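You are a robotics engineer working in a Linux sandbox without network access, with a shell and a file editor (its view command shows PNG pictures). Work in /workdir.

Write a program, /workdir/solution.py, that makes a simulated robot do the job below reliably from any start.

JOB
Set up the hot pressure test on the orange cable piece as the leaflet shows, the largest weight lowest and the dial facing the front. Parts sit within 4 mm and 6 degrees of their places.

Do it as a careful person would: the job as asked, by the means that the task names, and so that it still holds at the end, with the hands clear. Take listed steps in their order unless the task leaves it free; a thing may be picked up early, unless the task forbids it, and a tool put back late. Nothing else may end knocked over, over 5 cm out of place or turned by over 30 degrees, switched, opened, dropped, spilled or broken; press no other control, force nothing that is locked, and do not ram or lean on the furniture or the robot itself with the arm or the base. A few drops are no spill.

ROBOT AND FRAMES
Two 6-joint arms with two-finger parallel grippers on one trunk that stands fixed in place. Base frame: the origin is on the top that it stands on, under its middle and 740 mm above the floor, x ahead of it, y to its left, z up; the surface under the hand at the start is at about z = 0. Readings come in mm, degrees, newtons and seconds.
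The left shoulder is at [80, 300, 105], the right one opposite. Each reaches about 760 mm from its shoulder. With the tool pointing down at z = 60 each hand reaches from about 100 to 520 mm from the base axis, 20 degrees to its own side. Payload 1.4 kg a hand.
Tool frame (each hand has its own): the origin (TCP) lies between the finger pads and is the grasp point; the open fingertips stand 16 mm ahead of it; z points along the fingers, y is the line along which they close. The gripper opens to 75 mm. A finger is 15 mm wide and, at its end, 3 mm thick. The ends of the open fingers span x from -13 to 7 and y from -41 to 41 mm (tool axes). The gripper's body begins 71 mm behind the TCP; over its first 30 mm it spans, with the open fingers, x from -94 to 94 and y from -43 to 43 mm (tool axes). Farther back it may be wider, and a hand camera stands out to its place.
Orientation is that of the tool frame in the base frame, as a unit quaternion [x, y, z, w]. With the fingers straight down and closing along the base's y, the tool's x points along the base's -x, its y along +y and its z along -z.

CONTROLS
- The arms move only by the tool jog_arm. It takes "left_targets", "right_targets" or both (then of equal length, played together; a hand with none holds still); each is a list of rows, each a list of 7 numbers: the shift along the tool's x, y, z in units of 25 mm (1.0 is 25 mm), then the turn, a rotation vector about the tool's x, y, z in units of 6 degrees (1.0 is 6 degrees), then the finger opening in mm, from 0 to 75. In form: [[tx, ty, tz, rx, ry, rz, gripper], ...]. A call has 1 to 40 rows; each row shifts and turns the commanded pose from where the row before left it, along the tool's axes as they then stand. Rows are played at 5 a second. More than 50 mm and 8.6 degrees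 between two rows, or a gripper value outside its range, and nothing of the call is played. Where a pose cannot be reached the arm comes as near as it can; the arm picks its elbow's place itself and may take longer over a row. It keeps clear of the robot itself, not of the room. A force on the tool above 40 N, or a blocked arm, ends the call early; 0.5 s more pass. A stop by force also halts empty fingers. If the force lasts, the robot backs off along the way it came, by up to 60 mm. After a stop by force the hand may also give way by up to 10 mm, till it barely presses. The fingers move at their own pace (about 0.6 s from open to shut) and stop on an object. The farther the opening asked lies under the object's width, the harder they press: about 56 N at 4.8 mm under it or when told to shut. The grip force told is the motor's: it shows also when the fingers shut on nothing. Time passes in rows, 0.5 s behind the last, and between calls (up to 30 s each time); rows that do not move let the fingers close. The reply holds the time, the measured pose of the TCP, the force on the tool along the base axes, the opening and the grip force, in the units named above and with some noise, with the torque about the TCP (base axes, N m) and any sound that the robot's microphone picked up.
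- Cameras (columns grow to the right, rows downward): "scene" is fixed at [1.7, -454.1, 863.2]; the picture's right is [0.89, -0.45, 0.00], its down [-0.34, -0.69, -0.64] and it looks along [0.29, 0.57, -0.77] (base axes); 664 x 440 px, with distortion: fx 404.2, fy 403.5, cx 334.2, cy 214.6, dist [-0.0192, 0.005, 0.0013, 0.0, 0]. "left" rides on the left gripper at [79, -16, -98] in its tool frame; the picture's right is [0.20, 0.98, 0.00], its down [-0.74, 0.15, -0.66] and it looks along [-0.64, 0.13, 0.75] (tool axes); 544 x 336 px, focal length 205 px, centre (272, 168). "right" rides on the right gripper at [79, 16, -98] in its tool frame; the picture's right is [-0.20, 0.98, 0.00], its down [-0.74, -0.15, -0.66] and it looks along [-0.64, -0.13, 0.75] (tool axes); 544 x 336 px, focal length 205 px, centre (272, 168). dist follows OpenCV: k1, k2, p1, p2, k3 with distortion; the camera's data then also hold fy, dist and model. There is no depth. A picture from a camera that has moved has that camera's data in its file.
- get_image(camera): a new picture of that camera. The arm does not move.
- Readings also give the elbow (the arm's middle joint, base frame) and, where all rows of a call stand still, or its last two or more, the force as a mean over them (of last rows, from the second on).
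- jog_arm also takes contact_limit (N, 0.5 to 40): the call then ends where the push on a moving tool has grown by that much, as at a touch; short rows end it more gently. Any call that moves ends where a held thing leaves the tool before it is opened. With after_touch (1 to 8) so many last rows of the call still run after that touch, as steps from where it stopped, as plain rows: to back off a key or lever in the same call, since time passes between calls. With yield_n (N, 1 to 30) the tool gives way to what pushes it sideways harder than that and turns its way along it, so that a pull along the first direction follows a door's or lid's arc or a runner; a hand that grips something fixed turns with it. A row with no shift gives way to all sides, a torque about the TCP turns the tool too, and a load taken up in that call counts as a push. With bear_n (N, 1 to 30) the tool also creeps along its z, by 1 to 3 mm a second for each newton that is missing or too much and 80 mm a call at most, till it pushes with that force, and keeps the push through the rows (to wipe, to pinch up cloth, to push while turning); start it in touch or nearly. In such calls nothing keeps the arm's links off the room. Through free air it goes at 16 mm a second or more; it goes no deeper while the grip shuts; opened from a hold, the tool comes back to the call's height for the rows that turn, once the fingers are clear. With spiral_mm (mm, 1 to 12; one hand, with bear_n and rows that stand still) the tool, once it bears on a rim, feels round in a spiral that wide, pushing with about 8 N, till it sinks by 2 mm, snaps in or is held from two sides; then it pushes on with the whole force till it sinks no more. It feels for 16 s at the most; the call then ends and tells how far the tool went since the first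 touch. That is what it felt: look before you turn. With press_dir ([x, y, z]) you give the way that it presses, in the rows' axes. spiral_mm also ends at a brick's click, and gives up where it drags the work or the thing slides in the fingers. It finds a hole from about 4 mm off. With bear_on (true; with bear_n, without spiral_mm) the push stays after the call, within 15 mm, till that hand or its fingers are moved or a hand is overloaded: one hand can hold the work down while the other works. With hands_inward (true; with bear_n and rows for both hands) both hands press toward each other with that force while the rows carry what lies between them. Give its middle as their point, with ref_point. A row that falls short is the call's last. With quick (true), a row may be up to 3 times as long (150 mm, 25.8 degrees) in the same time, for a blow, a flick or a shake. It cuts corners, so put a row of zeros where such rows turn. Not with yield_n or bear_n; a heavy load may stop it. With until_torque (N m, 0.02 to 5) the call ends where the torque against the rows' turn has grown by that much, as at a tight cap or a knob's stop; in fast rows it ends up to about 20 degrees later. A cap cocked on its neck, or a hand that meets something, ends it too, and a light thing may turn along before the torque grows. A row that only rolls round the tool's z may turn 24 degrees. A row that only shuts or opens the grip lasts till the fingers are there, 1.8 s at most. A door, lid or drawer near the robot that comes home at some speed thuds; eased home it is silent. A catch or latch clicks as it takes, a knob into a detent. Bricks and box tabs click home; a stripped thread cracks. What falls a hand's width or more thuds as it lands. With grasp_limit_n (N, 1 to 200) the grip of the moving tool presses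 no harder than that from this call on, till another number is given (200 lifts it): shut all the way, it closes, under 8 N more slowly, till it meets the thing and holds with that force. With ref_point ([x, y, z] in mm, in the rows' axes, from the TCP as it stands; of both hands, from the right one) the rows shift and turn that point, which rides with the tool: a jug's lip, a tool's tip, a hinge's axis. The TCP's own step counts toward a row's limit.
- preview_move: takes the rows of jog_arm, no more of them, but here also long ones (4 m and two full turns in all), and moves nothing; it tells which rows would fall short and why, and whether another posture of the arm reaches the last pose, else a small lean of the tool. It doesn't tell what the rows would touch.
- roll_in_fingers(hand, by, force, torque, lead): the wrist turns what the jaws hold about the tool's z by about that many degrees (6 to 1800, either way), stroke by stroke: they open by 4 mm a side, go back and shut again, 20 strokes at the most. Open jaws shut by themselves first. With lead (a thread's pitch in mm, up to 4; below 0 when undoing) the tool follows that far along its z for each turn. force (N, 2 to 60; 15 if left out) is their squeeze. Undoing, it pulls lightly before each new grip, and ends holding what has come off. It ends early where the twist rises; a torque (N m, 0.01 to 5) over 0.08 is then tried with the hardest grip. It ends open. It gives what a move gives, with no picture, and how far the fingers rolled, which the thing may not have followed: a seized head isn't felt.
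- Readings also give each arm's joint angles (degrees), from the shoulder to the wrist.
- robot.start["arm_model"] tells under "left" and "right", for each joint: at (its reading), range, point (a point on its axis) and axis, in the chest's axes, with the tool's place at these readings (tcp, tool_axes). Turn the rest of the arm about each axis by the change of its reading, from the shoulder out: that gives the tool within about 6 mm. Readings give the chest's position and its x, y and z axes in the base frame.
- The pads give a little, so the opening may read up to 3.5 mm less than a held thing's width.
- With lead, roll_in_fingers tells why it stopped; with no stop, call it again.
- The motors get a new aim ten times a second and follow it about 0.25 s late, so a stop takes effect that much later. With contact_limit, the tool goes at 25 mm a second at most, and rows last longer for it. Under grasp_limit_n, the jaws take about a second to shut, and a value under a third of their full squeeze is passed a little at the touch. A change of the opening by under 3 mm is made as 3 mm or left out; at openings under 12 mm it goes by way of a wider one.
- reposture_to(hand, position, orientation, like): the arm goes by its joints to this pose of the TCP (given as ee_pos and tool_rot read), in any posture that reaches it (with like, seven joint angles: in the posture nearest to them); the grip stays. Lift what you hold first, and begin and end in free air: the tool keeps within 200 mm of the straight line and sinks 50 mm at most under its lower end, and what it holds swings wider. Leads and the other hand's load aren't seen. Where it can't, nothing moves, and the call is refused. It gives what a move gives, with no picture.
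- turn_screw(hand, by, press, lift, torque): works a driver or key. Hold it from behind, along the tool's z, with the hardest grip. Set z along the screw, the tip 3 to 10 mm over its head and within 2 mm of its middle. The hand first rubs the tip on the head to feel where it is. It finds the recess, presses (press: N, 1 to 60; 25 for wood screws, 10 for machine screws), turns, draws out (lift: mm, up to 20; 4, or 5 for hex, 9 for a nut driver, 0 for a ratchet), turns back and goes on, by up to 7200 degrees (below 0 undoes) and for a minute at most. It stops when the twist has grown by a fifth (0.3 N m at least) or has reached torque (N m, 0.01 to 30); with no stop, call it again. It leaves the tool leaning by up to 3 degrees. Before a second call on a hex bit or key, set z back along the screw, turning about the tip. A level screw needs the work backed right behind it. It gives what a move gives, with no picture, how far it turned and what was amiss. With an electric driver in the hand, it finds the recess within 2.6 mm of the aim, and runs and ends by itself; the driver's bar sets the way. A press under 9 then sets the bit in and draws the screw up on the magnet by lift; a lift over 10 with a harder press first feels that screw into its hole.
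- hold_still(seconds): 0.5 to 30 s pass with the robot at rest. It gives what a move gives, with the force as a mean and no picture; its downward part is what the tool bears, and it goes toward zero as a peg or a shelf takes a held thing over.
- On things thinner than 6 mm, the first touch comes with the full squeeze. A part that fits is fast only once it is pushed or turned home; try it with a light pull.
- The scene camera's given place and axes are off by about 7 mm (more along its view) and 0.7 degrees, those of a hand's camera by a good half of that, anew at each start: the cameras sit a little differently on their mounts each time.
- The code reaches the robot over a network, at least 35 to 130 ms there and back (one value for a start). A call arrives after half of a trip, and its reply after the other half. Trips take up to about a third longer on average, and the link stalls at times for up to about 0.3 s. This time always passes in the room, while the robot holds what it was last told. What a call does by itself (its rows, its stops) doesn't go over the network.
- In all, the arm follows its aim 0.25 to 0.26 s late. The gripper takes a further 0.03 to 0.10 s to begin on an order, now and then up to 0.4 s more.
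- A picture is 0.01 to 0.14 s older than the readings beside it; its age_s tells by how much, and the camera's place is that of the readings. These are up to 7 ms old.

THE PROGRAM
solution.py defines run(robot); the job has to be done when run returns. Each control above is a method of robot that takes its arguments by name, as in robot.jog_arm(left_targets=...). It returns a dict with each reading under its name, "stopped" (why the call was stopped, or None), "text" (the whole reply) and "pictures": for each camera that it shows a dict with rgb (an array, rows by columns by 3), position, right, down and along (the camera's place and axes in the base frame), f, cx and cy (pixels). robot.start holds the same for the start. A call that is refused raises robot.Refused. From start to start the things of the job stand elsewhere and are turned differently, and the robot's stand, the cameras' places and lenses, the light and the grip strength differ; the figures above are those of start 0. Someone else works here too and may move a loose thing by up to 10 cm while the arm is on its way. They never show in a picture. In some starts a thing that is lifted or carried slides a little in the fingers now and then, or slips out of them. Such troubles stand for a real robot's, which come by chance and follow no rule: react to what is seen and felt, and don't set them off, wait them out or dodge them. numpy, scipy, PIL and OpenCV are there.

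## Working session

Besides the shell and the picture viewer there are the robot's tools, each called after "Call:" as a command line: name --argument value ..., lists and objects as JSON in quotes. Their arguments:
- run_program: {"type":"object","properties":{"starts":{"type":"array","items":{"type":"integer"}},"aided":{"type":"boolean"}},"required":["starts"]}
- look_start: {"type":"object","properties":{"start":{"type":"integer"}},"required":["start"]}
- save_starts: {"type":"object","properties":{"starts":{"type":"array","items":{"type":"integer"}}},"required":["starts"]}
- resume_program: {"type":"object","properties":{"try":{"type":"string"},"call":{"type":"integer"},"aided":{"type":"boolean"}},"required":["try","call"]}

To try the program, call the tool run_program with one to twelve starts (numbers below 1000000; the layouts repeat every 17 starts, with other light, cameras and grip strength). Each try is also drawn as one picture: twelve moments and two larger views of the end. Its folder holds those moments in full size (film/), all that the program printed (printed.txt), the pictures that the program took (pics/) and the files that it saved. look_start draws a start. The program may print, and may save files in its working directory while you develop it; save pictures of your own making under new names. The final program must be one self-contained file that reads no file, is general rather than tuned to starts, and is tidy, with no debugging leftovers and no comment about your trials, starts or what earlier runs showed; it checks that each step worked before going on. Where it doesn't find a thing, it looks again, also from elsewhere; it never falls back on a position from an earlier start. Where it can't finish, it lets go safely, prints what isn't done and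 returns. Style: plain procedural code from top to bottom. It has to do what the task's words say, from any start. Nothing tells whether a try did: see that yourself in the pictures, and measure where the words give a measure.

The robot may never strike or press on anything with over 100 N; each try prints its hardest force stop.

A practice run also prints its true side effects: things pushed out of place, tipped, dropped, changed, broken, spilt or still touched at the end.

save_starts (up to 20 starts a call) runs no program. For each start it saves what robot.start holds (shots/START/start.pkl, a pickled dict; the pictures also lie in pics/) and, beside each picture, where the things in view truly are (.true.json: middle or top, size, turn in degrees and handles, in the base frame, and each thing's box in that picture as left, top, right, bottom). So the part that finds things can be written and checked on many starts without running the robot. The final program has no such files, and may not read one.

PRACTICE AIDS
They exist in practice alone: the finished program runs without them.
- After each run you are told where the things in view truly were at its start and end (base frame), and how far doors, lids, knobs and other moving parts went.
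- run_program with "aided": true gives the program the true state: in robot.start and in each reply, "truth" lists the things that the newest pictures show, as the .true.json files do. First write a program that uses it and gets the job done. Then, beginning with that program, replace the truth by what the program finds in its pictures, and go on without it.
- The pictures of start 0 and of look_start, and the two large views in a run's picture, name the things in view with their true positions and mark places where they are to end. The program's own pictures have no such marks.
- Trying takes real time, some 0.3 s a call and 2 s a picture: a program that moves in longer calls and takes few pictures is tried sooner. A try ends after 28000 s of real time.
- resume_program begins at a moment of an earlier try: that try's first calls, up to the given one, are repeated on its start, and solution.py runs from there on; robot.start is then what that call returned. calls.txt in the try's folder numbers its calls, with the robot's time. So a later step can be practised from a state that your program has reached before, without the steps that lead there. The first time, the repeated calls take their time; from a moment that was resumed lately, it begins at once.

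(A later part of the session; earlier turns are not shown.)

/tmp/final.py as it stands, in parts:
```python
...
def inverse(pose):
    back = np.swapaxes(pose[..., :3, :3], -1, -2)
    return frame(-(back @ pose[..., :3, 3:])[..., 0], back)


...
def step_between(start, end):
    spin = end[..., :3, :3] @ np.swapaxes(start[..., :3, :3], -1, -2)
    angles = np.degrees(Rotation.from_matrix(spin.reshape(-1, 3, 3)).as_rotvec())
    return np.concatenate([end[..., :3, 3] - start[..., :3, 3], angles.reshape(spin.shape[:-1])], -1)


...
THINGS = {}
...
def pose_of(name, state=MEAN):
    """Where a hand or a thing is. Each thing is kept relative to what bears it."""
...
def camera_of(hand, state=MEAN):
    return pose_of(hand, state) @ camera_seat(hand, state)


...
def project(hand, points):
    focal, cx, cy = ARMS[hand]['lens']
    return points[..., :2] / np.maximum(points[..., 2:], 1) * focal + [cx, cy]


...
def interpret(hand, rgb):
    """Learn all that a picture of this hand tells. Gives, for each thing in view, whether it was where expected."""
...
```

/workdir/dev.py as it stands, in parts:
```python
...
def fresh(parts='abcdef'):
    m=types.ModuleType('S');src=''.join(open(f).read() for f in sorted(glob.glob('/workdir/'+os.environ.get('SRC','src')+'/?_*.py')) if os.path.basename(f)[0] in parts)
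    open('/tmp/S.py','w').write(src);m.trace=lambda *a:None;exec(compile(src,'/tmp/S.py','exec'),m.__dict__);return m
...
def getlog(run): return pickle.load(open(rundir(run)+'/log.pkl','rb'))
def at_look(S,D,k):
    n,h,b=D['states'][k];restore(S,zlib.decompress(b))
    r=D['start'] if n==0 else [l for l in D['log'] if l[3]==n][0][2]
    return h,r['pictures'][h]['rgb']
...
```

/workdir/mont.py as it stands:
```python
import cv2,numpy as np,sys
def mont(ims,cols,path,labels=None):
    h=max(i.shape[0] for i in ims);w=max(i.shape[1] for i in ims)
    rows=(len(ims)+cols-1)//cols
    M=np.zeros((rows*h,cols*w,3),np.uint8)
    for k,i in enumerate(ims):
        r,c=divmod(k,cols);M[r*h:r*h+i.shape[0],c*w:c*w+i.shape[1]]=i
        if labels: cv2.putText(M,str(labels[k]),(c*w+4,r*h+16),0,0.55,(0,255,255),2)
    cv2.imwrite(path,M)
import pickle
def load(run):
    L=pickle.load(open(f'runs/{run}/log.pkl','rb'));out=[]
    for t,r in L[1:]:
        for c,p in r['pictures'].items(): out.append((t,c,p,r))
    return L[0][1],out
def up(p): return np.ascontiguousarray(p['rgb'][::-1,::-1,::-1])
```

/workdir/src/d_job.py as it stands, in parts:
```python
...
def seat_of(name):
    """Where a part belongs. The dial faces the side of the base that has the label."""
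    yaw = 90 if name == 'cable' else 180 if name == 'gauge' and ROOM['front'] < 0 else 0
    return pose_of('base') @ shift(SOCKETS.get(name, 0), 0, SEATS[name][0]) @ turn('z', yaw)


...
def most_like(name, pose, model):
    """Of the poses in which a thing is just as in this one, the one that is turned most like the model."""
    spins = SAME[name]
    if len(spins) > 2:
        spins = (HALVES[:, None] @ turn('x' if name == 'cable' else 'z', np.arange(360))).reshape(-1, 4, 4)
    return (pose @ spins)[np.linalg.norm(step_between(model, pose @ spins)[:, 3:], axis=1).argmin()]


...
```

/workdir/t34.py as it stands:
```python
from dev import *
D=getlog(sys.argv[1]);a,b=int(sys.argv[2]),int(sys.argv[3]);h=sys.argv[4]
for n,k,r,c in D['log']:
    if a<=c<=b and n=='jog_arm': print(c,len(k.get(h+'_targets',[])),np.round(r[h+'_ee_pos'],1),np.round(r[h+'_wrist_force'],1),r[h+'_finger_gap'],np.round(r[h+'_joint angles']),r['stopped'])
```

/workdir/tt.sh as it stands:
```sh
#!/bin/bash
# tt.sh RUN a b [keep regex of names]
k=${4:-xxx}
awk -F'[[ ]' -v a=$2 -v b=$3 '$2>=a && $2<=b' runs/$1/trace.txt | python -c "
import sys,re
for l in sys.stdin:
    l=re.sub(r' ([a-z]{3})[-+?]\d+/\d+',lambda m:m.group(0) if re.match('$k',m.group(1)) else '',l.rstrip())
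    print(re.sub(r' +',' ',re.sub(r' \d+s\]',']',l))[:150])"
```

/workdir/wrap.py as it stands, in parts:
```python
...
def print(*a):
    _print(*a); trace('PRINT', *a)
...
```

Call:
run_program --starts '[137,138,139,142,143,144,145,146,147,148,157,158]'

```text
start 137: the program ran to its end; ended at 599 s after 311 calls; force stops 0; side effects: none; picture: runs/029_start137/film.png
truly, at the start (base frame, mm): guide rod middle [411.0, 359.0, 83.0], turned -71.0 degrees; guide rod middle [428.0, 312.0, 83.0], turned -71.0 degrees; cable test piece middle [458.0, -264.0, 31.0], turned 20.0 degrees; load yoke middle [229.0, -48.0, 35.0], turned -11.0 degrees; large ring weight middle [255.0, -177.0, 6.0], turned 53.0 degrees; medium ring weight middle [221.0, -92.0, 5.0], turned -113.0 degrees; small ring weight middle [279.0, -266.0, 4.0], turned -80.0 degrees; gauge bridge middle [427.0, 22.0, 11.0], turned 49.0 degrees; dent gauge middle [231.0, 293.0, 10.0], turned 146.0 degrees; drilled plywood holder middle [431.0, 303.0, 24.0], turned -71.0 degrees; plywood yoke rest middle [428.0, -181.0, 17.0], turned -70.0 degrees; leaflet middle [628.0, 184.0, 133.0], turned -88.0 degrees; pressure rig base middle [300.0, 80.0, 22.0], turned -90.0 degrees
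truly, at the end (base frame, mm): guide rod middle [300.0, 25.0, 91.0], turned -121.0 degrees; guide rod middle [300.0, 135.0, 91.0], turned -91.0 degrees; cable test piece middle [301.0, 80.0, 46.0], turned 0.0 degrees; load yoke middle [300.0, 79.0, 94.0], turned -90.0 degrees; large ring weight middle [299.0, 79.0, 86.0], turned 44.0 degrees; medium ring weight middle [299.0, 79.0, 97.0], turned -103.0 degrees; small ring weight middle [300.0, 79.0, 106.0], turned -13.0 degrees; gauge bridge middle [300.0, 80.0, 160.0], turned 90.0 degrees; dent gauge middle [301.0, 80.0, 185.0], turned -90.0 degrees; drilled plywood holder middle [431.0, 303.0, 24.0], turned -70.0 degrees; plywood yoke rest middle [428.0, -180.0, 17.0], turned -71.0 degrees; pressure rig base middle [300.0, 80.0, 22.0], turned -90.0 degrees
The test is set up.

start 138: the program ran to its end; ended at 737 s after 353 calls; force stops 0; side effects: none; picture: runs/029_start138/film.png
truly, at the start (base frame, mm): guide rod middle [422.0, 333.0, 83.0], turned -66.0 degrees; guide rod middle [442.0, 287.0, 83.0], turned -66.0 degrees; cable test piece middle [379.0, -313.0, 31.0], turned 0.0 degrees; load yoke middle [163.0, 10.0, 37.0], turned 103.0 degrees; large ring weight middle [289.0, -199.0, 6.0], turned -79.0 degrees; medium ring weight middle [179.0, 19.0, 5.0], turned -120.0 degrees; small ring weight middle [214.0, -145.0, 4.0], turned -98.0 degrees; gauge bridge middle [197.0, 205.0, 11.0], turned 79.0 degrees; dent gauge middle [469.0, 23.0, 10.0], turned 142.0 degrees; drilled plywood holder middle [446.0, 278.0, 24.0], turned -66.0 degrees; plywood yoke rest middle [379.0, -225.0, 17.0], turned -90.0 degrees; pressure rig base middle [300.0, 80.0, 22.0], turned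 -90.0 degrees; leaflet middle [661.0, 123.0, 133.0], turned -91.0 degrees
truly, at the end (base frame, mm): guide rod middle [300.0, 135.0, 91.0], turned -90.0 degrees; cable test piece middle [302.0, 80.0, 46.0], turned 180.0 degrees; load yoke middle [300.0, 80.0, 94.0], turned 90.0 degrees; large ring weight middle [300.0, 79.0, 86.0], turned -81.0 degrees; medium ring weight middle [299.0, 80.0, 97.0], turned -120.0 degrees; small ring weight middle [300.0, 80.0, 106.0], turned -61.0 degrees; gauge bridge middle [300.0, 80.0, 160.0], turned 90.0 degrees; dent gauge middle [301.0, 80.0, 185.0], turned -90.0 degrees; plywood yoke rest middle [379.0, -225.0, 17.0], turned -90.0 degrees; drilled plywood holder middle [446.0, 278.0, 24.0], turned -66.0 degrees; pressure rig base middle [300.0, 80.0, 22.0], turned -90.0 degrees
The test is set up.

start 139: the program ran to its end; ended at 741 s after 374 calls; force stops 0; side effects: none; picture: runs/029_start139/film.png
truly, at the start (base frame, mm): guide rod middle [408.0, 367.0, 83.0], turned -99.0 degrees; guide rod middle [400.0, 317.0, 83.0], turned -99.0 degrees; cable test piece middle [442.0, -343.0, 31.0], turned 6.0 degrees; load yoke middle [199.0, -310.0, 37.0], turned -89.0 degrees; large ring weight middle [333.0, -258.0, 6.0], turned -80.0 degrees; medium ring weight middle [404.0, -69.0, 5.0], turned -153.0 degrees; small ring weight middle [256.0, -198.0, 4.0], turned -99.0 degrees; gauge bridge middle [265.0, 325.0, 11.0], turned 22.0 degrees; dent gauge middle [463.0, 57.0, 10.0], turned 34.0 degrees; drilled plywood holder middle [398.0, 308.0, 24.0], turned -99.0 degrees; plywood yoke rest middle [433.0, -256.0, 17.0], turned -84.0 degrees; pressure rig base middle [300.0,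 30.0, 22.0], turned -90.0 degrees; leaflet middle [610.0, 13.0, 133.0], turned -89.0 degrees
truly, at the end (base frame, mm): guide rod middle [300.0, 85.0, 91.0], turned -150.0 degrees; guide rod middle [300.0, -25.0, 91.0], turned -150.0 degrees; cable test piece middle [300.0, 30.0, 46.0], turned 0.0 degrees; load yoke middle [300.0, 30.0, 94.0], turned 90.0 degrees; large ring weight middle [299.0, 31.0, 86.0], turned 95.0 degrees; medium ring weight middle [299.0, 30.0, 97.0], turned -106.0 degrees; small ring weight middle [299.0, 30.0, 106.0], turned -73.0 degrees; gauge bridge middle [300.0, 30.0, 160.0], turned -90.0 degrees; dent gauge middle [300.0, 30.0, 185.0], turned -89.0 degrees; drilled plywood holder middle [398.0, 308.0, 24.0], turned -99.0 degrees; plywood yoke rest middle [433.0, -256.0, 17.0], turned -84.0 degrees; pressure rig base middle [300.0, 30.0, 22.0], turned -90.0 degrees
The outer rod did not go in.
The test is set up.

start 142: the program ran to its end; ended at 669 s after 337 calls; force stops 0; side effects: none; picture: runs/029_start142/film.png
truly, at the start (base frame, mm): guide rod middle [268.0, 423.0, 83.0], turned -80.0 degrees; guide rod middle [277.0, 374.0, 83.0], turned -80.0 degrees; cable test piece middle [379.0, -252.0, 31.0], turned -26.0 degrees; load yoke middle [508.0, -136.0, 40.0], turned 112.0 degrees; large ring weight middle [215.0, -200.0, 6.0], turned -105.0 degrees; medium ring weight middle [156.0, -53.0, 5.0], turned -65.0 degrees; small ring weight middle [283.0, -186.0, 4.0], turned -107.0 degrees; gauge bridge middle [378.0, 466.0, 11.0], turned 96.0 degrees; dent gauge middle [183.0, 66.0, 10.0], turned 90.0 degrees; plywood yoke rest middle [418.0, -174.0, 17.0], turned -116.0 degrees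; drilled plywood holder middle [279.0, 364.0, 24.0], turned -80.0 degrees; pressure rig base middle [300.0, 80.0, 22.0], turned -90.0 degrees
truly, at the end (base frame, mm): guide rod middle [300.0, 135.0, 91.0], turned -135.0 degrees; guide rod middle [300.0, 25.0, 91.0], turned 149.0 degrees; cable test piece middle [299.0, 80.0, 46.0], turned 0.0 degrees; load yoke middle [300.0, 80.0, 94.0], turned 90.0 degrees; large ring weight middle [300.0, 81.0, 86.0], turned -127.0 degrees; medium ring weight middle [299.0, 81.0, 97.0], turned -59.0 degrees; small ring weight middle [299.0, 80.0, 106.0], turned -72.0 degrees; gauge bridge middle [300.0, 80.0, 160.0], turned -90.0 degrees; dent gauge middle [299.0, 80.0, 185.0], turned -90.0 degrees; drilled plywood holder middle [278.0, 364.0, 24.0], turned -80.0 degrees; plywood yoke rest middle [405.0, -177.0, 17.0], turned -112.0 degrees; pressure rig base middle [300.0, 80.0, 22.0], turned -90.0 degrees
The outer rod did not go in.
The outer rod did not go in.
Not done: bridge not in place.

start 143: the program ran to its end; ended at 610 s after 303 calls; force stops 0; side effects: none; picture: runs/029_start143/film.png
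truly, at the start (base frame, mm): guide rod middle [427.0, 356.0, 83.0], turned -103.0 degrees; guide rod middle [416.0, 307.0, 83.0], turned -103.0 degrees; cable test piece middle [433.0, -282.0, 31.0], turned 10.0 degrees; load yoke middle [299.0, -87.0, 37.0], turned -69.0 degrees; large ring weight middle [167.0, -188.0, 6.0], turned -101.0 degrees; medium ring weight middle [218.0, -61.0, 5.0], turned -62.0 degrees; small ring weight middle [300.0, -306.0, 4.0], turned 179.0 degrees; gauge bridge middle [146.0, 68.0, 11.0], turned 73.0 degrees; dent gauge middle [466.0, 105.0, 10.0], turned -153.0 degrees; drilled plywood holder middle [414.0, 297.0, 24.0], turned -103.0 degrees; plywood yoke rest middle [418.0, -196.0, 17.0], turned -80.0 degrees; pressure rig base middle [300.0, 80.0, 22.0], turned -90.0 degrees; leaflet middle [657.0, 63.0, 133.0], turned -96.0 degrees
truly, at the end (base frame, mm): guide rod middle [300.0, 135.0, 91.0], turned -135.0 degrees; guide rod middle [300.0, 25.0, 91.0], turned 90.0 degrees; cable test piece middle [299.0, 80.0, 46.0], turned 0.0 degrees; load yoke middle [299.0, 80.0, 94.0], turned -90.0 degrees; large ring weight middle [299.0, 80.0, 86.0], turned -81.0 degrees; medium ring weight middle [298.0, 80.0, 97.0], turned -63.0 degrees; small ring weight middle [298.0, 80.0, 106.0], turned -123.0 degrees; gauge bridge middle [299.0, 80.0, 160.0], turned 90.0 degrees; dent gauge middle [298.0, 80.0, 185.0], turned -90.0 degrees; drilled plywood holder middle [414.0, 297.0, 24.0], turned -102.0 degrees; plywood yoke rest middle [418.0, -195.0, 17.0], turned -80.0 degrees; pressure rig base middle [300.0, 80.0, 22.0], turned -90.0 degrees
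The test is set up.

start 144: the program ran to its end; ended at 606 s after 307 calls; force stops 0; side effects: none; picture: runs/029_start144/film.png
truly, at the start (base frame, mm): guide rod middle [384.0, 388.0, 83.0], turned -96.0 degrees; guide rod middle [379.0, 338.0, 83.0], turned -96.0 degrees; cable test piece middle [411.0, -268.0, 31.0], turned 0.0 degrees; load yoke middle [405.0, 131.0, 37.0], turned 66.0 degrees; large ring weight middle [220.0, -166.0, 6.0], turned -24.0 degrees; medium ring weight middle [161.0, 24.0, 5.0], turned -96.0 degrees; small ring weight middle [286.0, -256.0, 4.0], turned -63.0 degrees; gauge bridge middle [125.0, 137.0, 11.0], turned -2.0 degrees; dent gauge middle [238.0, 392.0, 10.0], turned 170.0 degrees; drilled plywood holder middle [378.0, 328.0, 24.0], turned -96.0 degrees; plywood yoke rest middle [411.0, -180.0, 17.0], turned -90.0 degrees; pressure rig base middle [300.0, 80.0, 22.0], turned -90.0 degrees; leaflet middle [629.0, 63.0, 133.0], turned -88.0 degrees
truly, at the end (base frame, mm): guide rod middle [300.0, 135.0, 91.0], turned -152.0 degrees; guide rod middle [300.0, 25.0, 91.0], turned -150.0 degrees; cable test piece middle [300.0, 80.0, 46.0], turned 0.0 degrees; load yoke middle [299.0, 80.0, 94.0], turned 90.0 degrees; large ring weight middle [299.0, 80.0, 86.0], turned -28.0 degrees; medium ring weight middle [299.0, 80.0, 97.0], turned -44.0 degrees; small ring weight middle [299.0, 80.0, 106.0], turned -9.0 degrees; gauge bridge middle [300.0, 80.0, 160.0], turned -90.0 degrees; dent gauge middle [300.0, 79.0, 185.0], turned -91.0 degrees; drilled plywood holder middle [378.0, 328.0, 24.0], turned -96.0 degrees; plywood yoke rest middle [411.0, -180.0, 17.0], turned -90.0 degrees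; pressure rig base middle [300.0, 80.0, 22.0], turned -90.0 degrees
The test is set up.

start 145: the program ran to its end; ended at 750 s after 401 calls; force stops 0; side effects: none; picture: runs/029_start145/film.png
truly, at the start (base frame, mm): guide rod middle [475.0, 226.0, 83.0], turned -110.0 degrees; guide rod middle [458.0, 179.0, 83.0], turned -110.0 degrees; cable test piece middle [402.0, -371.0, 31.0], turned -5.0 degrees; load yoke middle [138.0, 22.0, 37.0], turned -122.0 degrees; medium ring weight middle [199.0, -159.0, 5.0], turned -85.0 degrees; small ring weight middle [301.0, -282.0, 4.0], turned -104.0 degrees; gauge bridge middle [305.0, 155.0, 11.0], turned 60.0 degrees; dent gauge middle [167.0, 126.0, 10.0], turned -99.0 degrees; plywood yoke rest middle [410.0, -283.0, 17.0], turned -95.0 degrees; drilled plywood holder middle [455.0, 170.0, 24.0], turned -110.0 degrees; pressure rig base middle [300.0, -20.0, 22.0], turned -90.0 degrees; leaflet middle [659.0, -1.0, 133.0], turned -91.0 degrees
truly, at the end (base frame, mm): guide rod middle [300.0, 35.0, 91.0], turned -150.0 degrees; guide rod middle [300.0, -75.0, 91.0], turned -164.0 degrees; cable test piece middle [300.0, -20.0, 46.0], turned 0.0 degrees; load yoke middle [300.0, -20.0, 94.0], turned -90.0 degrees; large ring weight middle [301.0, -21.0, 86.0], turned 114.0 degrees; medium ring weight middle [300.0, -20.0, 97.0], turned -97.0 degrees; small ring weight middle [300.0, -21.0, 106.0], turned -42.0 degrees; gauge bridge middle [300.0, -20.0, 160.0], turned 90.0 degrees; dent gauge middle [299.0, -20.0, 185.0], turned -91.0 degrees; plywood yoke rest middle [410.0, -284.0, 17.0], turned -95.0 degrees; drilled plywood holder middle [454.0, 170.0, 24.0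], turned -110.0 degrees; pressure rig base middle [300.0, -20.0, 22.0], turned -90.0 degrees
The right arm stopped: stopped in row 5 (right hand): the held thing left the tool; the commanded pose is now the measured one
The small weight slipped out of the fingers.
The right arm stopped: stopped in row 3 (right hand): the held thing left the tool; the commanded pose is now the measured one
The bridge slipped out of the fingers.
The test is set up.

start 146: the program ran to its end; ended at 879 s after 402 calls; force stops 0; side effects: none; picture: runs/029_start146/film.png
truly, at the start (base frame, mm): guide rod middle [264.0, 509.0, 83.0], turned -61.0 degrees; guide rod middle [288.0, 465.0, 83.0], turned -61.0 degrees; cable test piece middle [469.0, -196.0, 31.0], turned 12.0 degrees; load yoke middle [449.0, 198.0, 37.0], turned 153.0 degrees; large ring weight middle [186.0, 12.0, 6.0], turned -106.0 degrees; medium ring weight middle [301.0, -28.0, 5.0], turned 52.0 degrees; small ring weight middle [273.0, -210.0, 4.0], turned -55.0 degrees; gauge bridge middle [205.0, 315.0, 11.0], turned -4.0 degrees; dent gauge middle [545.0, 396.0, 10.0], turned -105.0 degrees; pressure rig base middle [300.0, 180.0, 22.0], turned -90.0 degrees; drilled plywood holder middle [293.0, 457.0, 24.0], turned -61.0 degrees; plywood yoke rest middle [450.0, -110.0, 17.0], turned -78.0 degrees; leaflet middle [675.0, 112.0, 133.0], turned -93.0 degrees
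truly, at the end (base frame, mm): guide rod middle [300.0, 235.0, 91.0], turned -107.0 degrees; guide rod middle [300.0, 125.0, 91.0], turned -135.0 degrees; cable test piece middle [300.0, 180.0, 46.0], turned 0.0 degrees; load yoke middle [300.0, 180.0, 94.0], turned 90.0 degrees; large ring weight middle [300.0, 181.0, 86.0], turned -129.0 degrees; medium ring weight middle [300.0, 181.0, 97.0], turned 28.0 degrees; small ring weight middle [299.0, 181.0, 106.0], turned 0.0 degrees; gauge bridge middle [300.0, 180.0, 160.0], turned 89.0 degrees; dent gauge middle [300.0, 180.0, 185.0], turned -89.0 degrees; drilled plywood holder middle [293.0, 457.0, 24.0], turned -60.0 degrees; pressure rig base middle [300.0, 180.0, 22.0], turned -90.0 degrees; plywood yoke rest middle [451.0, -110.0, 17.0], turned -78.0 degrees
The left arm stopped: stopped in row 11 (left hand): the held thing left the tool; the commanded pose is now the measured one
The gauge slipped out of the fingers.
The test is set up.

start 147: the program ran to its end; ended at 662 s after 341 calls; force stops 0; side effects: none; picture: runs/029_start147/film.png
truly, at the start (base frame, mm): guide rod middle [299.0, 375.0, 83.0], turned -54.0 degrees; guide rod middle [329.0, 335.0, 83.0], turned -54.0 degrees; cable test piece middle [329.0, -361.0, 31.0], turned -13.0 degrees; load yoke middle [338.0, -194.0, 49.0], turned 151.0 degrees; large ring weight middle [140.0, -189.0, 6.0], turned -80.0 degrees; medium ring weight middle [216.0, -145.0, 5.0], turned 149.0 degrees; small ring weight middle [194.0, -338.0, 4.0], turned -71.0 degrees; gauge bridge middle [72.0, 158.0, 11.0], turned -1.0 degrees; dent gauge middle [402.0, 20.0, 10.0], turned 80.0 degrees; drilled plywood holder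 middle [335.0, 327.0, 24.0], turned -54.0 degrees; plywood yoke rest middle [348.0, -275.0, 17.0], turned -103.0 degrees; leaflet middle [610.0, 99.0, 133.0], turned -92.0 degrees; pressure rig base middle [250.0, 30.0, 22.0], turned -90.0 degrees
truly, at the end (base frame, mm): guide rod middle [250.0, -25.0, 91.0], turned -15.0 degrees; guide rod middle [250.0, 85.0, 91.0], turned -91.0 degrees; cable test piece middle [249.0, 30.0, 46.0], turned 0.0 degrees; load yoke middle [251.0, 30.0, 94.0], turned 90.0 degrees; large ring weight middle [251.0, 30.0, 86.0], turned 67.0 degrees; medium ring weight middle [251.0, 30.0, 97.0], turned 152.0 degrees; small ring weight middle [251.0, 29.0, 106.0], turned 63.0 degrees; gauge bridge middle [251.0, 30.0, 160.0], turned -90.0 degrees; dent gauge middle [251.0, 30.0, 185.0], turned -88.0 degrees; drilled plywood holder middle [335.0, 326.0, 24.0], turned -54.0 degrees; plywood yoke rest middle [348.0, -275.0, 17.0], turned -103.0 degrees; pressure rig base middle [250.0, 30.0, 22.0], turned -90.0 degrees
The right arm stopped: out of reach
The test is set up.

start 148: the program ran to its end; ended at 620 s after 328 calls; force stops 0; side effects: none; picture: runs/029_start148/film.png
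truly, at the start (base frame, mm): guide rod middle [446.0, 275.0, 83.0], turned -69.0 degrees; guide rod middle [464.0, 228.0, 83.0], turned -69.0 degrees; cable test piece middle [450.0, -261.0, 31.0], turned -5.0 degrees; load yoke middle [198.0, -145.0, 37.0], turned -88.0 degrees; large ring weight middle [263.0, -173.0, 6.0], turned -86.0 degrees; medium ring weight middle [270.0, -71.0, 5.0], turned 147.0 degrees; small ring weight middle [364.0, -198.0, 4.0], turned -31.0 degrees; gauge bridge middle [482.0, 394.0, 11.0], turned 149.0 degrees; dent gauge middle [252.0, 311.0, 10.0], turned 167.0 degrees; drilled plywood holder middle [467.0, 219.0, 24.0], turned -69.0 degrees; plywood yoke rest middle [458.0, -174.0, 17.0], turned -95.0 degrees; pressure rig base middle [300.0, 80.0, 22.0], turned -90.0 degrees; leaflet middle [677.0, 143.0, 133.0], turned -89.0 degrees
truly, at the end (base frame, mm): guide rod middle [300.0, 25.0, 91.0], turned -120.0 degrees; guide rod middle [300.0, 135.0, 91.0], turned -105.0 degrees; cable test piece middle [299.0, 80.0, 46.0], turned 0.0 degrees; load yoke middle [300.0, 80.0, 94.0], turned -90.0 degrees; large ring weight middle [301.0, 81.0, 86.0], turned -107.0 degrees; medium ring weight middle [301.0, 81.0, 97.0], turned 120.0 degrees; small ring weight middle [300.0, 80.0, 106.0], turned 23.0 degrees; gauge bridge middle [299.0, 80.0, 160.0], turned 90.0 degrees; dent gauge middle [299.0, 80.0, 185.0], turned -90.0 degrees; drilled plywood holder middle [467.0, 219.0, 24.0], turned -69.0 degrees; pressure rig base middle [300.0, 80.0, 22.0], turned -90.0 degrees; plywood yoke rest middle [458.0, -174.0, 17.0], turned -95.0 degrees
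The test is set up.

start 157: the program ran to its end; ended at 941 s after 511 calls; force stops 0; side effects: none; picture: runs/029_start157/film.png
truly, at the start (base frame, mm): guide rod middle [695.0, -137.0, 83.0], turned -166.0 degrees; guide rod middle [647.0, -149.0, 83.0], turned -166.0 degrees; cable test piece middle [133.0, -101.0, 31.0], turned -103.0 degrees; load yoke middle [77.0, 81.0, 37.0], turned 171.0 degrees; large ring weight middle [247.0, 19.0, 6.0], turned -155.0 degrees; medium ring weight middle [342.0, 58.0, 5.0], turned 139.0 degrees; small ring weight middle [146.0, 135.0, 4.0], turned -174.0 degrees; gauge bridge middle [621.0, 105.0, 11.0], turned -73.0 degrees; dent gauge middle [418.0, -156.0, 10.0], turned -59.0 degrees; leaflet middle [366.0, -373.0, 133.0], turned -176.0 degrees; plywood yoke rest middle [219.0, -121.0, 17.0], turned 167.0 degrees; pressure rig base middle [480.0, 0.0, 22.0], turned 180.0 degrees; drilled plywood holder middle [637.0, -151.0, 24.0], turned -166.0 degrees
truly, at the end (base frame, mm): guide rod middle [535.0, 0.0, 91.0], turned -119.0 degrees; guide rod middle [425.0, 0.0, 91.0], turned -150.0 degrees; cable test piece middle [480.0, 1.0, 46.0], turned 90.0 degrees; load yoke middle [480.0, 0.0, 94.0], turned 0.0 degrees; large ring weight middle [480.0, -1.0, 86.0], turned -62.0 degrees; medium ring weight middle [480.0, 0.0, 97.0], turned 97.0 degrees; small ring weight middle [481.0, 0.0, 106.0], turned 180.0 degrees; gauge bridge middle [480.0, 0.0, 160.0], turned 0.0 degrees; dent gauge middle [480.0, 0.0, 185.0], turned -179.0 degrees; plywood yoke rest middle [219.0, -121.0, 17.0], turned 167.0 degrees; pressure rig base middle [480.0, 0.0, 22.0], turned 180.0 degrees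; leaflet middle [366.0, -373.0, 133.0], turned -176.0 degrees; drilled plywood holder middle [631.0, -153.0, 24.0], turned -166.0 degrees
The right arm stopped: stopped in row 6 (right hand): the held thing left the tool; the commanded pose is now the measured one
The yoke slipped out of the fingers.
The yoke did not go in.
The test is set up.

start 158: the program ran to its end; ended at 920 s after 500 calls; force stops 0; side effects: none; picture: runs/029_start158/film.png
truly, at the start (base frame, mm): guide rod middle [351.0, 41.0, 83.0], turned -127.0 degrees; guide rod middle [321.0, 1.0, 83.0], turned -127.0 degrees; cable test piece middle [315.0, -559.0, 31.0], turned 8.0 degrees; load yoke middle [129.0, -678.0, 12.0], turned -154.0 degrees; large ring weight middle [150.0, -474.0, 6.0], turned 42.0 degrees; medium ring weight middle [140.0, -387.0, 5.0], turned -76.0 degrees; small ring weight middle [153.0, -577.0, 4.0], turned -100.0 degrees; gauge bridge middle [-22.0, -159.0, 11.0], turned -83.0 degrees; dent gauge middle [345.0, -205.0, 10.0], turned 154.0 degrees; leaflet middle [537.0, -282.0, 133.0], turned -98.0 degrees; plywood yoke rest middle [302.0, -472.0, 17.0], turned -82.0 degrees; pressure rig base middle [200.0, -220.0, 22.0], turned -90.0 degrees; drilled plywood holder middle [315.0, -7.0, 24.0], turned -127.0 degrees
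truly, at the end (base frame, mm): guide rod middle [200.0, -165.0, 91.0], turned -160.0 degrees; guide rod middle [200.0, -275.0, 91.0], turned 152.0 degrees; cable test piece middle [200.0, -220.0, 46.0], turned 180.0 degrees; load yoke middle [200.0, -221.0, 94.0], turned 90.0 degrees; large ring weight middle [199.0, -220.0, 86.0], turned -135.0 degrees; medium ring weight middle [199.0, -221.0, 97.0], turned 10.0 degrees; small ring weight middle [200.0, -221.0, 106.0], turned -27.0 degrees; gauge bridge middle [200.0, -220.0, 160.0], turned -90.0 degrees; dent gauge middle [200.0, -220.0, 185.0], turned -91.0 degrees; plywood yoke rest middle [303.0, -472.0, 17.0], turned -82.0 degrees; pressure rig base middle [200.0, -220.0, 22.0], turned -90.0 degrees; leaflet middle [537.0, -282.0, 133.0], turned -98.0 degrees
The right arm has met something.
The right arm stopped: out of reach
The right arm stopped: stopped in row 5 (right hand): the held thing left the tool; the commanded pose is now the measured one
The bridge slipped out of the fingers.
The right arm stopped: stopped in row 6 (right hand): the held thing left the tool; the commanded pose is now the measured one
The gauge slipped out of the fingers.
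The test is set up.
```

```bash
cd /workdir && export OMP_NUM_THREADS=1; tail -18 runs/029_start142/trace.txt | cut -c1-170; n=$(grep 'met something' runs/029_start158/trace.txt | sed 's/^.//;s/ .*//'); ./tt.sh 029_start158 $((n-8)) $((n+3)) 'yok' | head -20; python t34.py 029_start158 $((n-3)) $((n+2)) right; python - <<'EOF'
import cv2
im=cv2.imread('runs/029_start138/film.png');cv2.imwrite('v/a.png',im[600:])
EOF
```

```text
[329 115s] watch [ 74.7 -59.1 230. ] [ 0.5 -0.4 -0.8]
[330 116s]    look 97 l bas+67/175 hol+96/44 res+97/71 bri+84/112 cab+65/42 yok+85/101 lar+87/39 gau+79/115 out+49/24 inn+81/23
[331 116s] watch [ -0.8 -83.  216. ] [ 0.6  0.6 -0.6]
[332 117s]    look 98 r bas+68/141 hol+98/23 res+99/54 bri+89/133 cab+85/61 yok+91/112 lar+92/40 sma+95/17 gau+80/125 out+86/34 inn+80/37
[332 117s] seated? gauge [-0.9  0.5 -0.1 -1.6 -0.6  0.8]
[332 117s] seated? gauge [-0.9  0.5 -0.1 -1.6 -0.6  0.8]
[335 118s]    look 99 l bas+70/180 hol+89/83 res+98/98 bri+75/115 cab+83/55 yok+94/118 lar+93/42 sma+90/20 gau+77/110 out+88/17 inn+93/41
[337 119s] seated? outer rod [ 0.2  0.2 -2.6 -0.3  0.3  0. ]
[337 119s] seated? inner rod [-0.1 -0.5 -2.5 -0.3  0.3 -0. ]
[337 119s] seated? cable [-1.4  0.2 -0.6 -0.3 -0.2 -0. ]
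[337 119s] seated? yoke [ 0.7  0.5 -0.5 -0.3 -0.6 -0.2]
[337 119s] seated? large weight [ 0.4  1.4 -0.1  0.4 -0.6 -0.2]
[337 119s] seated? medium weight [ 0.3  1.3 -0.8 -0.3  0.1  0. ]
[337 119s] seated? small weight [-0.3  0.8 -0.3 -0.2  0.1  0.1]
[337 119s] seated? bridge [ 1.2  0.2  1.5 -1.2 -6.  -0.2]
[337 119s] seated? gauge [-1.1  0.3 -0.  -1.3 -0.6  0.7]
[337 119s] PRINT Not done: bridge not in place.
[337 119s] end
[127] look 38 r yok+73/403
[127] pick yoke off [-0.6 1. 1.4 -0. -0.1 0.2] to go [-3.6 -0.4 -2.1 -0.1 0.3 -0.3]
[129] direct yoke 14 -947.51
[129] via 79.27 107.27 [ 52.7 -677.4 0. ]
[129] plan yoke right 10 None lean 33.76
[131] look 39 r yok+72/369
[131] pick yoke off [ 0.5 -0. 0.1 0. 0.1 0.1] to go [-24. 0.8 -40.4 -0.9 -0.5 0.5]
[134] PRINT The right arm has met something.
[135] direct yoke 14 -947.55
[135] via 96.39 -947.55 [188.6 37.8 11.4]
[135] plan yoke right 10 None lean 0.68
[137] look 40 r yok+80/330
[137] pick yoke off [-0.2 -0.4 -0.2 -0.1 -0.1 -0.1] to go [ 2.4 0.6 -70.8 -0.2 -0.4 0.6]
132 5 [  58.2 -674.5   39.4] [ 1.7 -3.2 -0.2] 28.9 [-76.  46.   0.  71.  77. 123.  -5.] None
133 3 [  54.7 -674.5   33. ] [ 5.  -3.   3.8] 29.2 [-76.  45.   0.  74.  74. 123.  -7.] None
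134 2 [  54.4 -674.7   32.6] [ 6.2 -3.4  7.4] 29.2 [-76.  45.   0.  74.  74. 123.  -7.] None
135 8 [  74.1 -676.1   72.6] [-1.7  3.3 -0.2] 28.9 [-74.  46.   0.  63.  86. 123.  -3.] None
136 11 [  44.6 -673.2  101.7] [-0.1 -3.8  1.5] 28.9 [-88.  35.   0.  65.  82.  92. -25.] None
```

View /workdir/v/a.png

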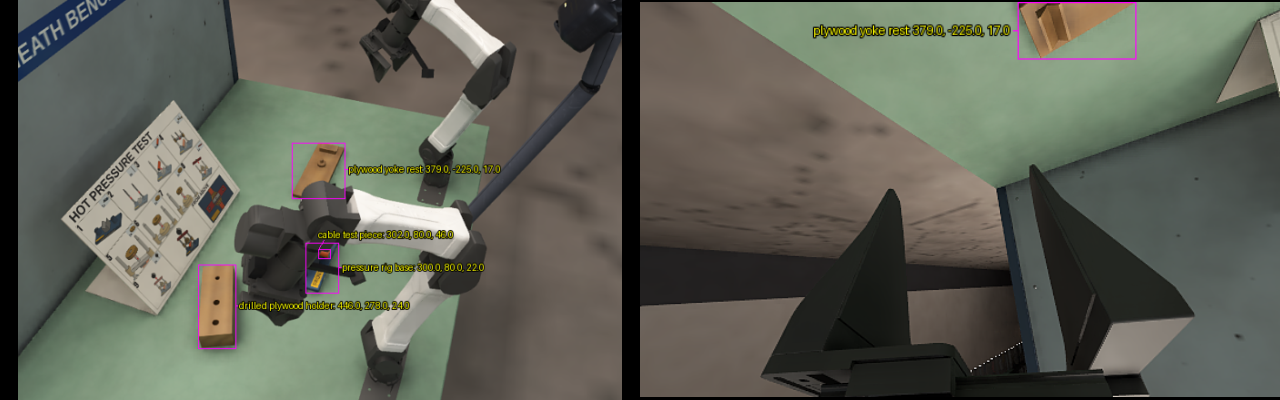

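```bash
cd /workdir && export OMP_NUM_THREADS=1; cat > t41.py <<'EOF'
from dev import *
S=fresh();D=getlog(sys.argv[1]);ims=[]
for k in range(int(sys.argv[2]),len(D['states'])):
    h,rgb=at_look(S,D,k);pic=S.interpret(h,rgb);n='bridge'
    if S.THINGS[n]['on']!='base': continue
    r=pic['fits'].get(n,{});off=S.step_between(S.most_like(n,S.seat_of(n),S.pose_of(n)),S.pose_of(n))
    print(k,h,pic['seen'][n],round(r.get('score',0),2),r.get('count'),off)
    T=S.inverse(S.camera_of(h))@S.pose_of(n)
    if pic['seen'][n] and r['count']>90:
        x,y=S.project(h,T[:3,3]).astype(int);R=int(85*205/np.linalg.norm(T[:3,3]))
        ims.append(cv2.resize(cv2.copyMakeBorder(rgb[...,::-1],299,299,299,299,0)[y+299-R:y+299+R,x+299-R:x+299+R],(340,340),interpolation=cv2.INTER_CUBIC)[::-1,::-1].copy());cv2.putText(ims[-1],str(k),(2,14),0,.5,(0,255,255))
mont(ims[-8:],4,'v/a.png')
EOF
python t41.py 029_start142 78; grep -h 'seated? bridge' runs/02[4-9]*/trace.txt | awk '{gsub(/[][]/," "); printf "%.0f\n", sqrt($8*$8+$9*$9)}' | sort -n | uniq -c
```

```text
85 left True 0.91 176 [ 1.57 -0.32 -0.72 -0.89 -2.41 -0.2 ]
86 left None 0 0 [ 1.65 -0.52 -0.99 -0.87 -2.39 -0.18]
87 left None 0 0 [ 1.67 -0.52 -1.02 -0.88 -2.38 -0.16]
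88 left None 0 0 [ 1.69 -0.51 -1.02 -0.89 -2.37 -0.16]
89 left None 0 0 [ 1.69 -0.51 -1.02 -0.89 -2.37 -0.16]
90 right True 0.92 192 [ 0.96  0.39 -0.07 -0.37 -2.91 -0.  ]
91 right True 0.92 197 [ 0.89  0.6   0.05 -0.21 -3.15  0.  ]
92 left True 0.84 59 [ 0.76  0.56 -0.12 -0.22 -2.65 -0.  ]
93 right True 0.92 190 [ 0.76  0.7  -0.02 -0.17 -2.79 -0.  ]
94 right True 0.88 122 [ 0.81  0.84 -0.02 -0.12 -2.85 -0.  ]
95 left True 0.81 318 [ 1.77  0.19  2.01 -0.58 -7.5   0.98]
96 left True 0.71 229 [ 2.2   0.56  1.87 -1.95 -6.45  1.15]
97 left True 0.84 112 [ 1.18  0.42  1.69 -1.65 -6.43  0.19]
98 right True 0.89 133 [ 1.17  0.18  1.45 -1.35 -6.1  -0.1 ]
99 left True 0.75 115 [ 1.23  0.21  1.49 -1.16 -5.97 -0.18]
     30 0
    104 1
     25 2
     14 3
      3 4
      1 6
```

View /workdir/v/a.png

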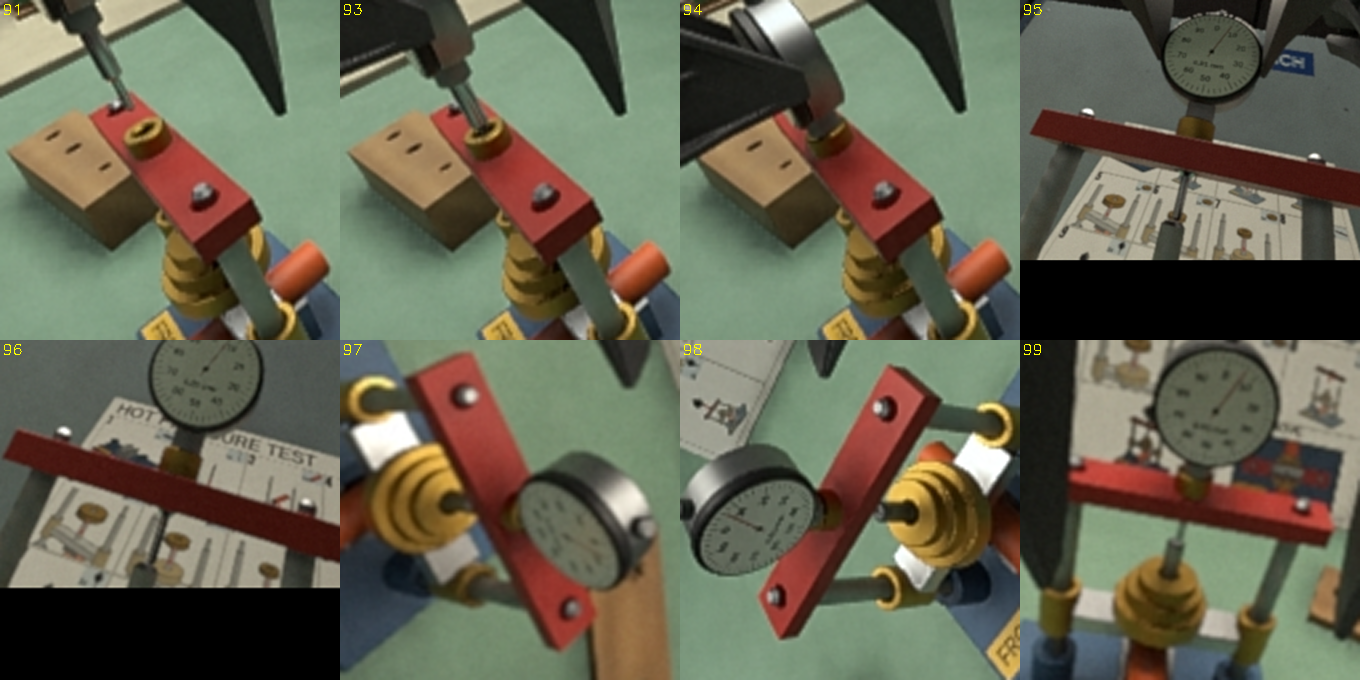

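```bash
cd /workdir; cat ed.py; cat final.sh; grep -n "raised(\|viewpoints(\|def seated" src/*.py; wc -l src/*.py
```

```text
import glob
def rep(old,new,count=1):
    hit=[f for f in glob.glob('/workdir/src/?_*.py') if old in open(f).read()]
    assert len(hit)==1,(len(hit),old[:70])
    s=open(hit[0]).read();assert count==0 or s.count(old)==count,(s.count(old),old[:70]);open(hit[0],'w').write(s.replace(old,new))
def func(name,new):
    import re
    for f in glob.glob('/workdir/src/?_*.py'):
        s=open(f).read();m=re.search(r'^def '+name+r'\(.*?(?=\n\n\n|\n*\Z)',s,re.S|re.M)
        if m: open(f,'w').write(s[:m.start()]+new.strip('\n')+s[m.end():] if new.strip() else s[:m.start()]+s[m.end():].lstrip('\n'));return
    raise KeyError(name)
cd /workdir; cat src/?_*.py | grep -v '# dev$' > solution.py; python -m py_compile solution.py
src/c_move.py:84:def raised(hand, q):
src/c_move.py:104:    firsts = [(q, cost(start, q) if k else 0) for k, q in enumerate(raised(hand, start))]
src/c_move.py:105:    lasts = [(q, cost(q, goal) if k else 0) for k, q in enumerate(raised(hand, goal))]
src/c_move.py:250:def viewpoints(hand, random, count=1200):
src/c_move.py:278:            q = viewpoints(hand, random)
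src/c_move.py:292:    q = viewpoints(hand, np.random.default_rng(int(ROOM['looks'].sum())), 12000)
src/d_job.py:90:def seated(name, slack=0):
   375 src/a_geom.py
   731 src/b_see.py
   329 src/c_move.py
   667 src/d_job.py
  2102 total
```

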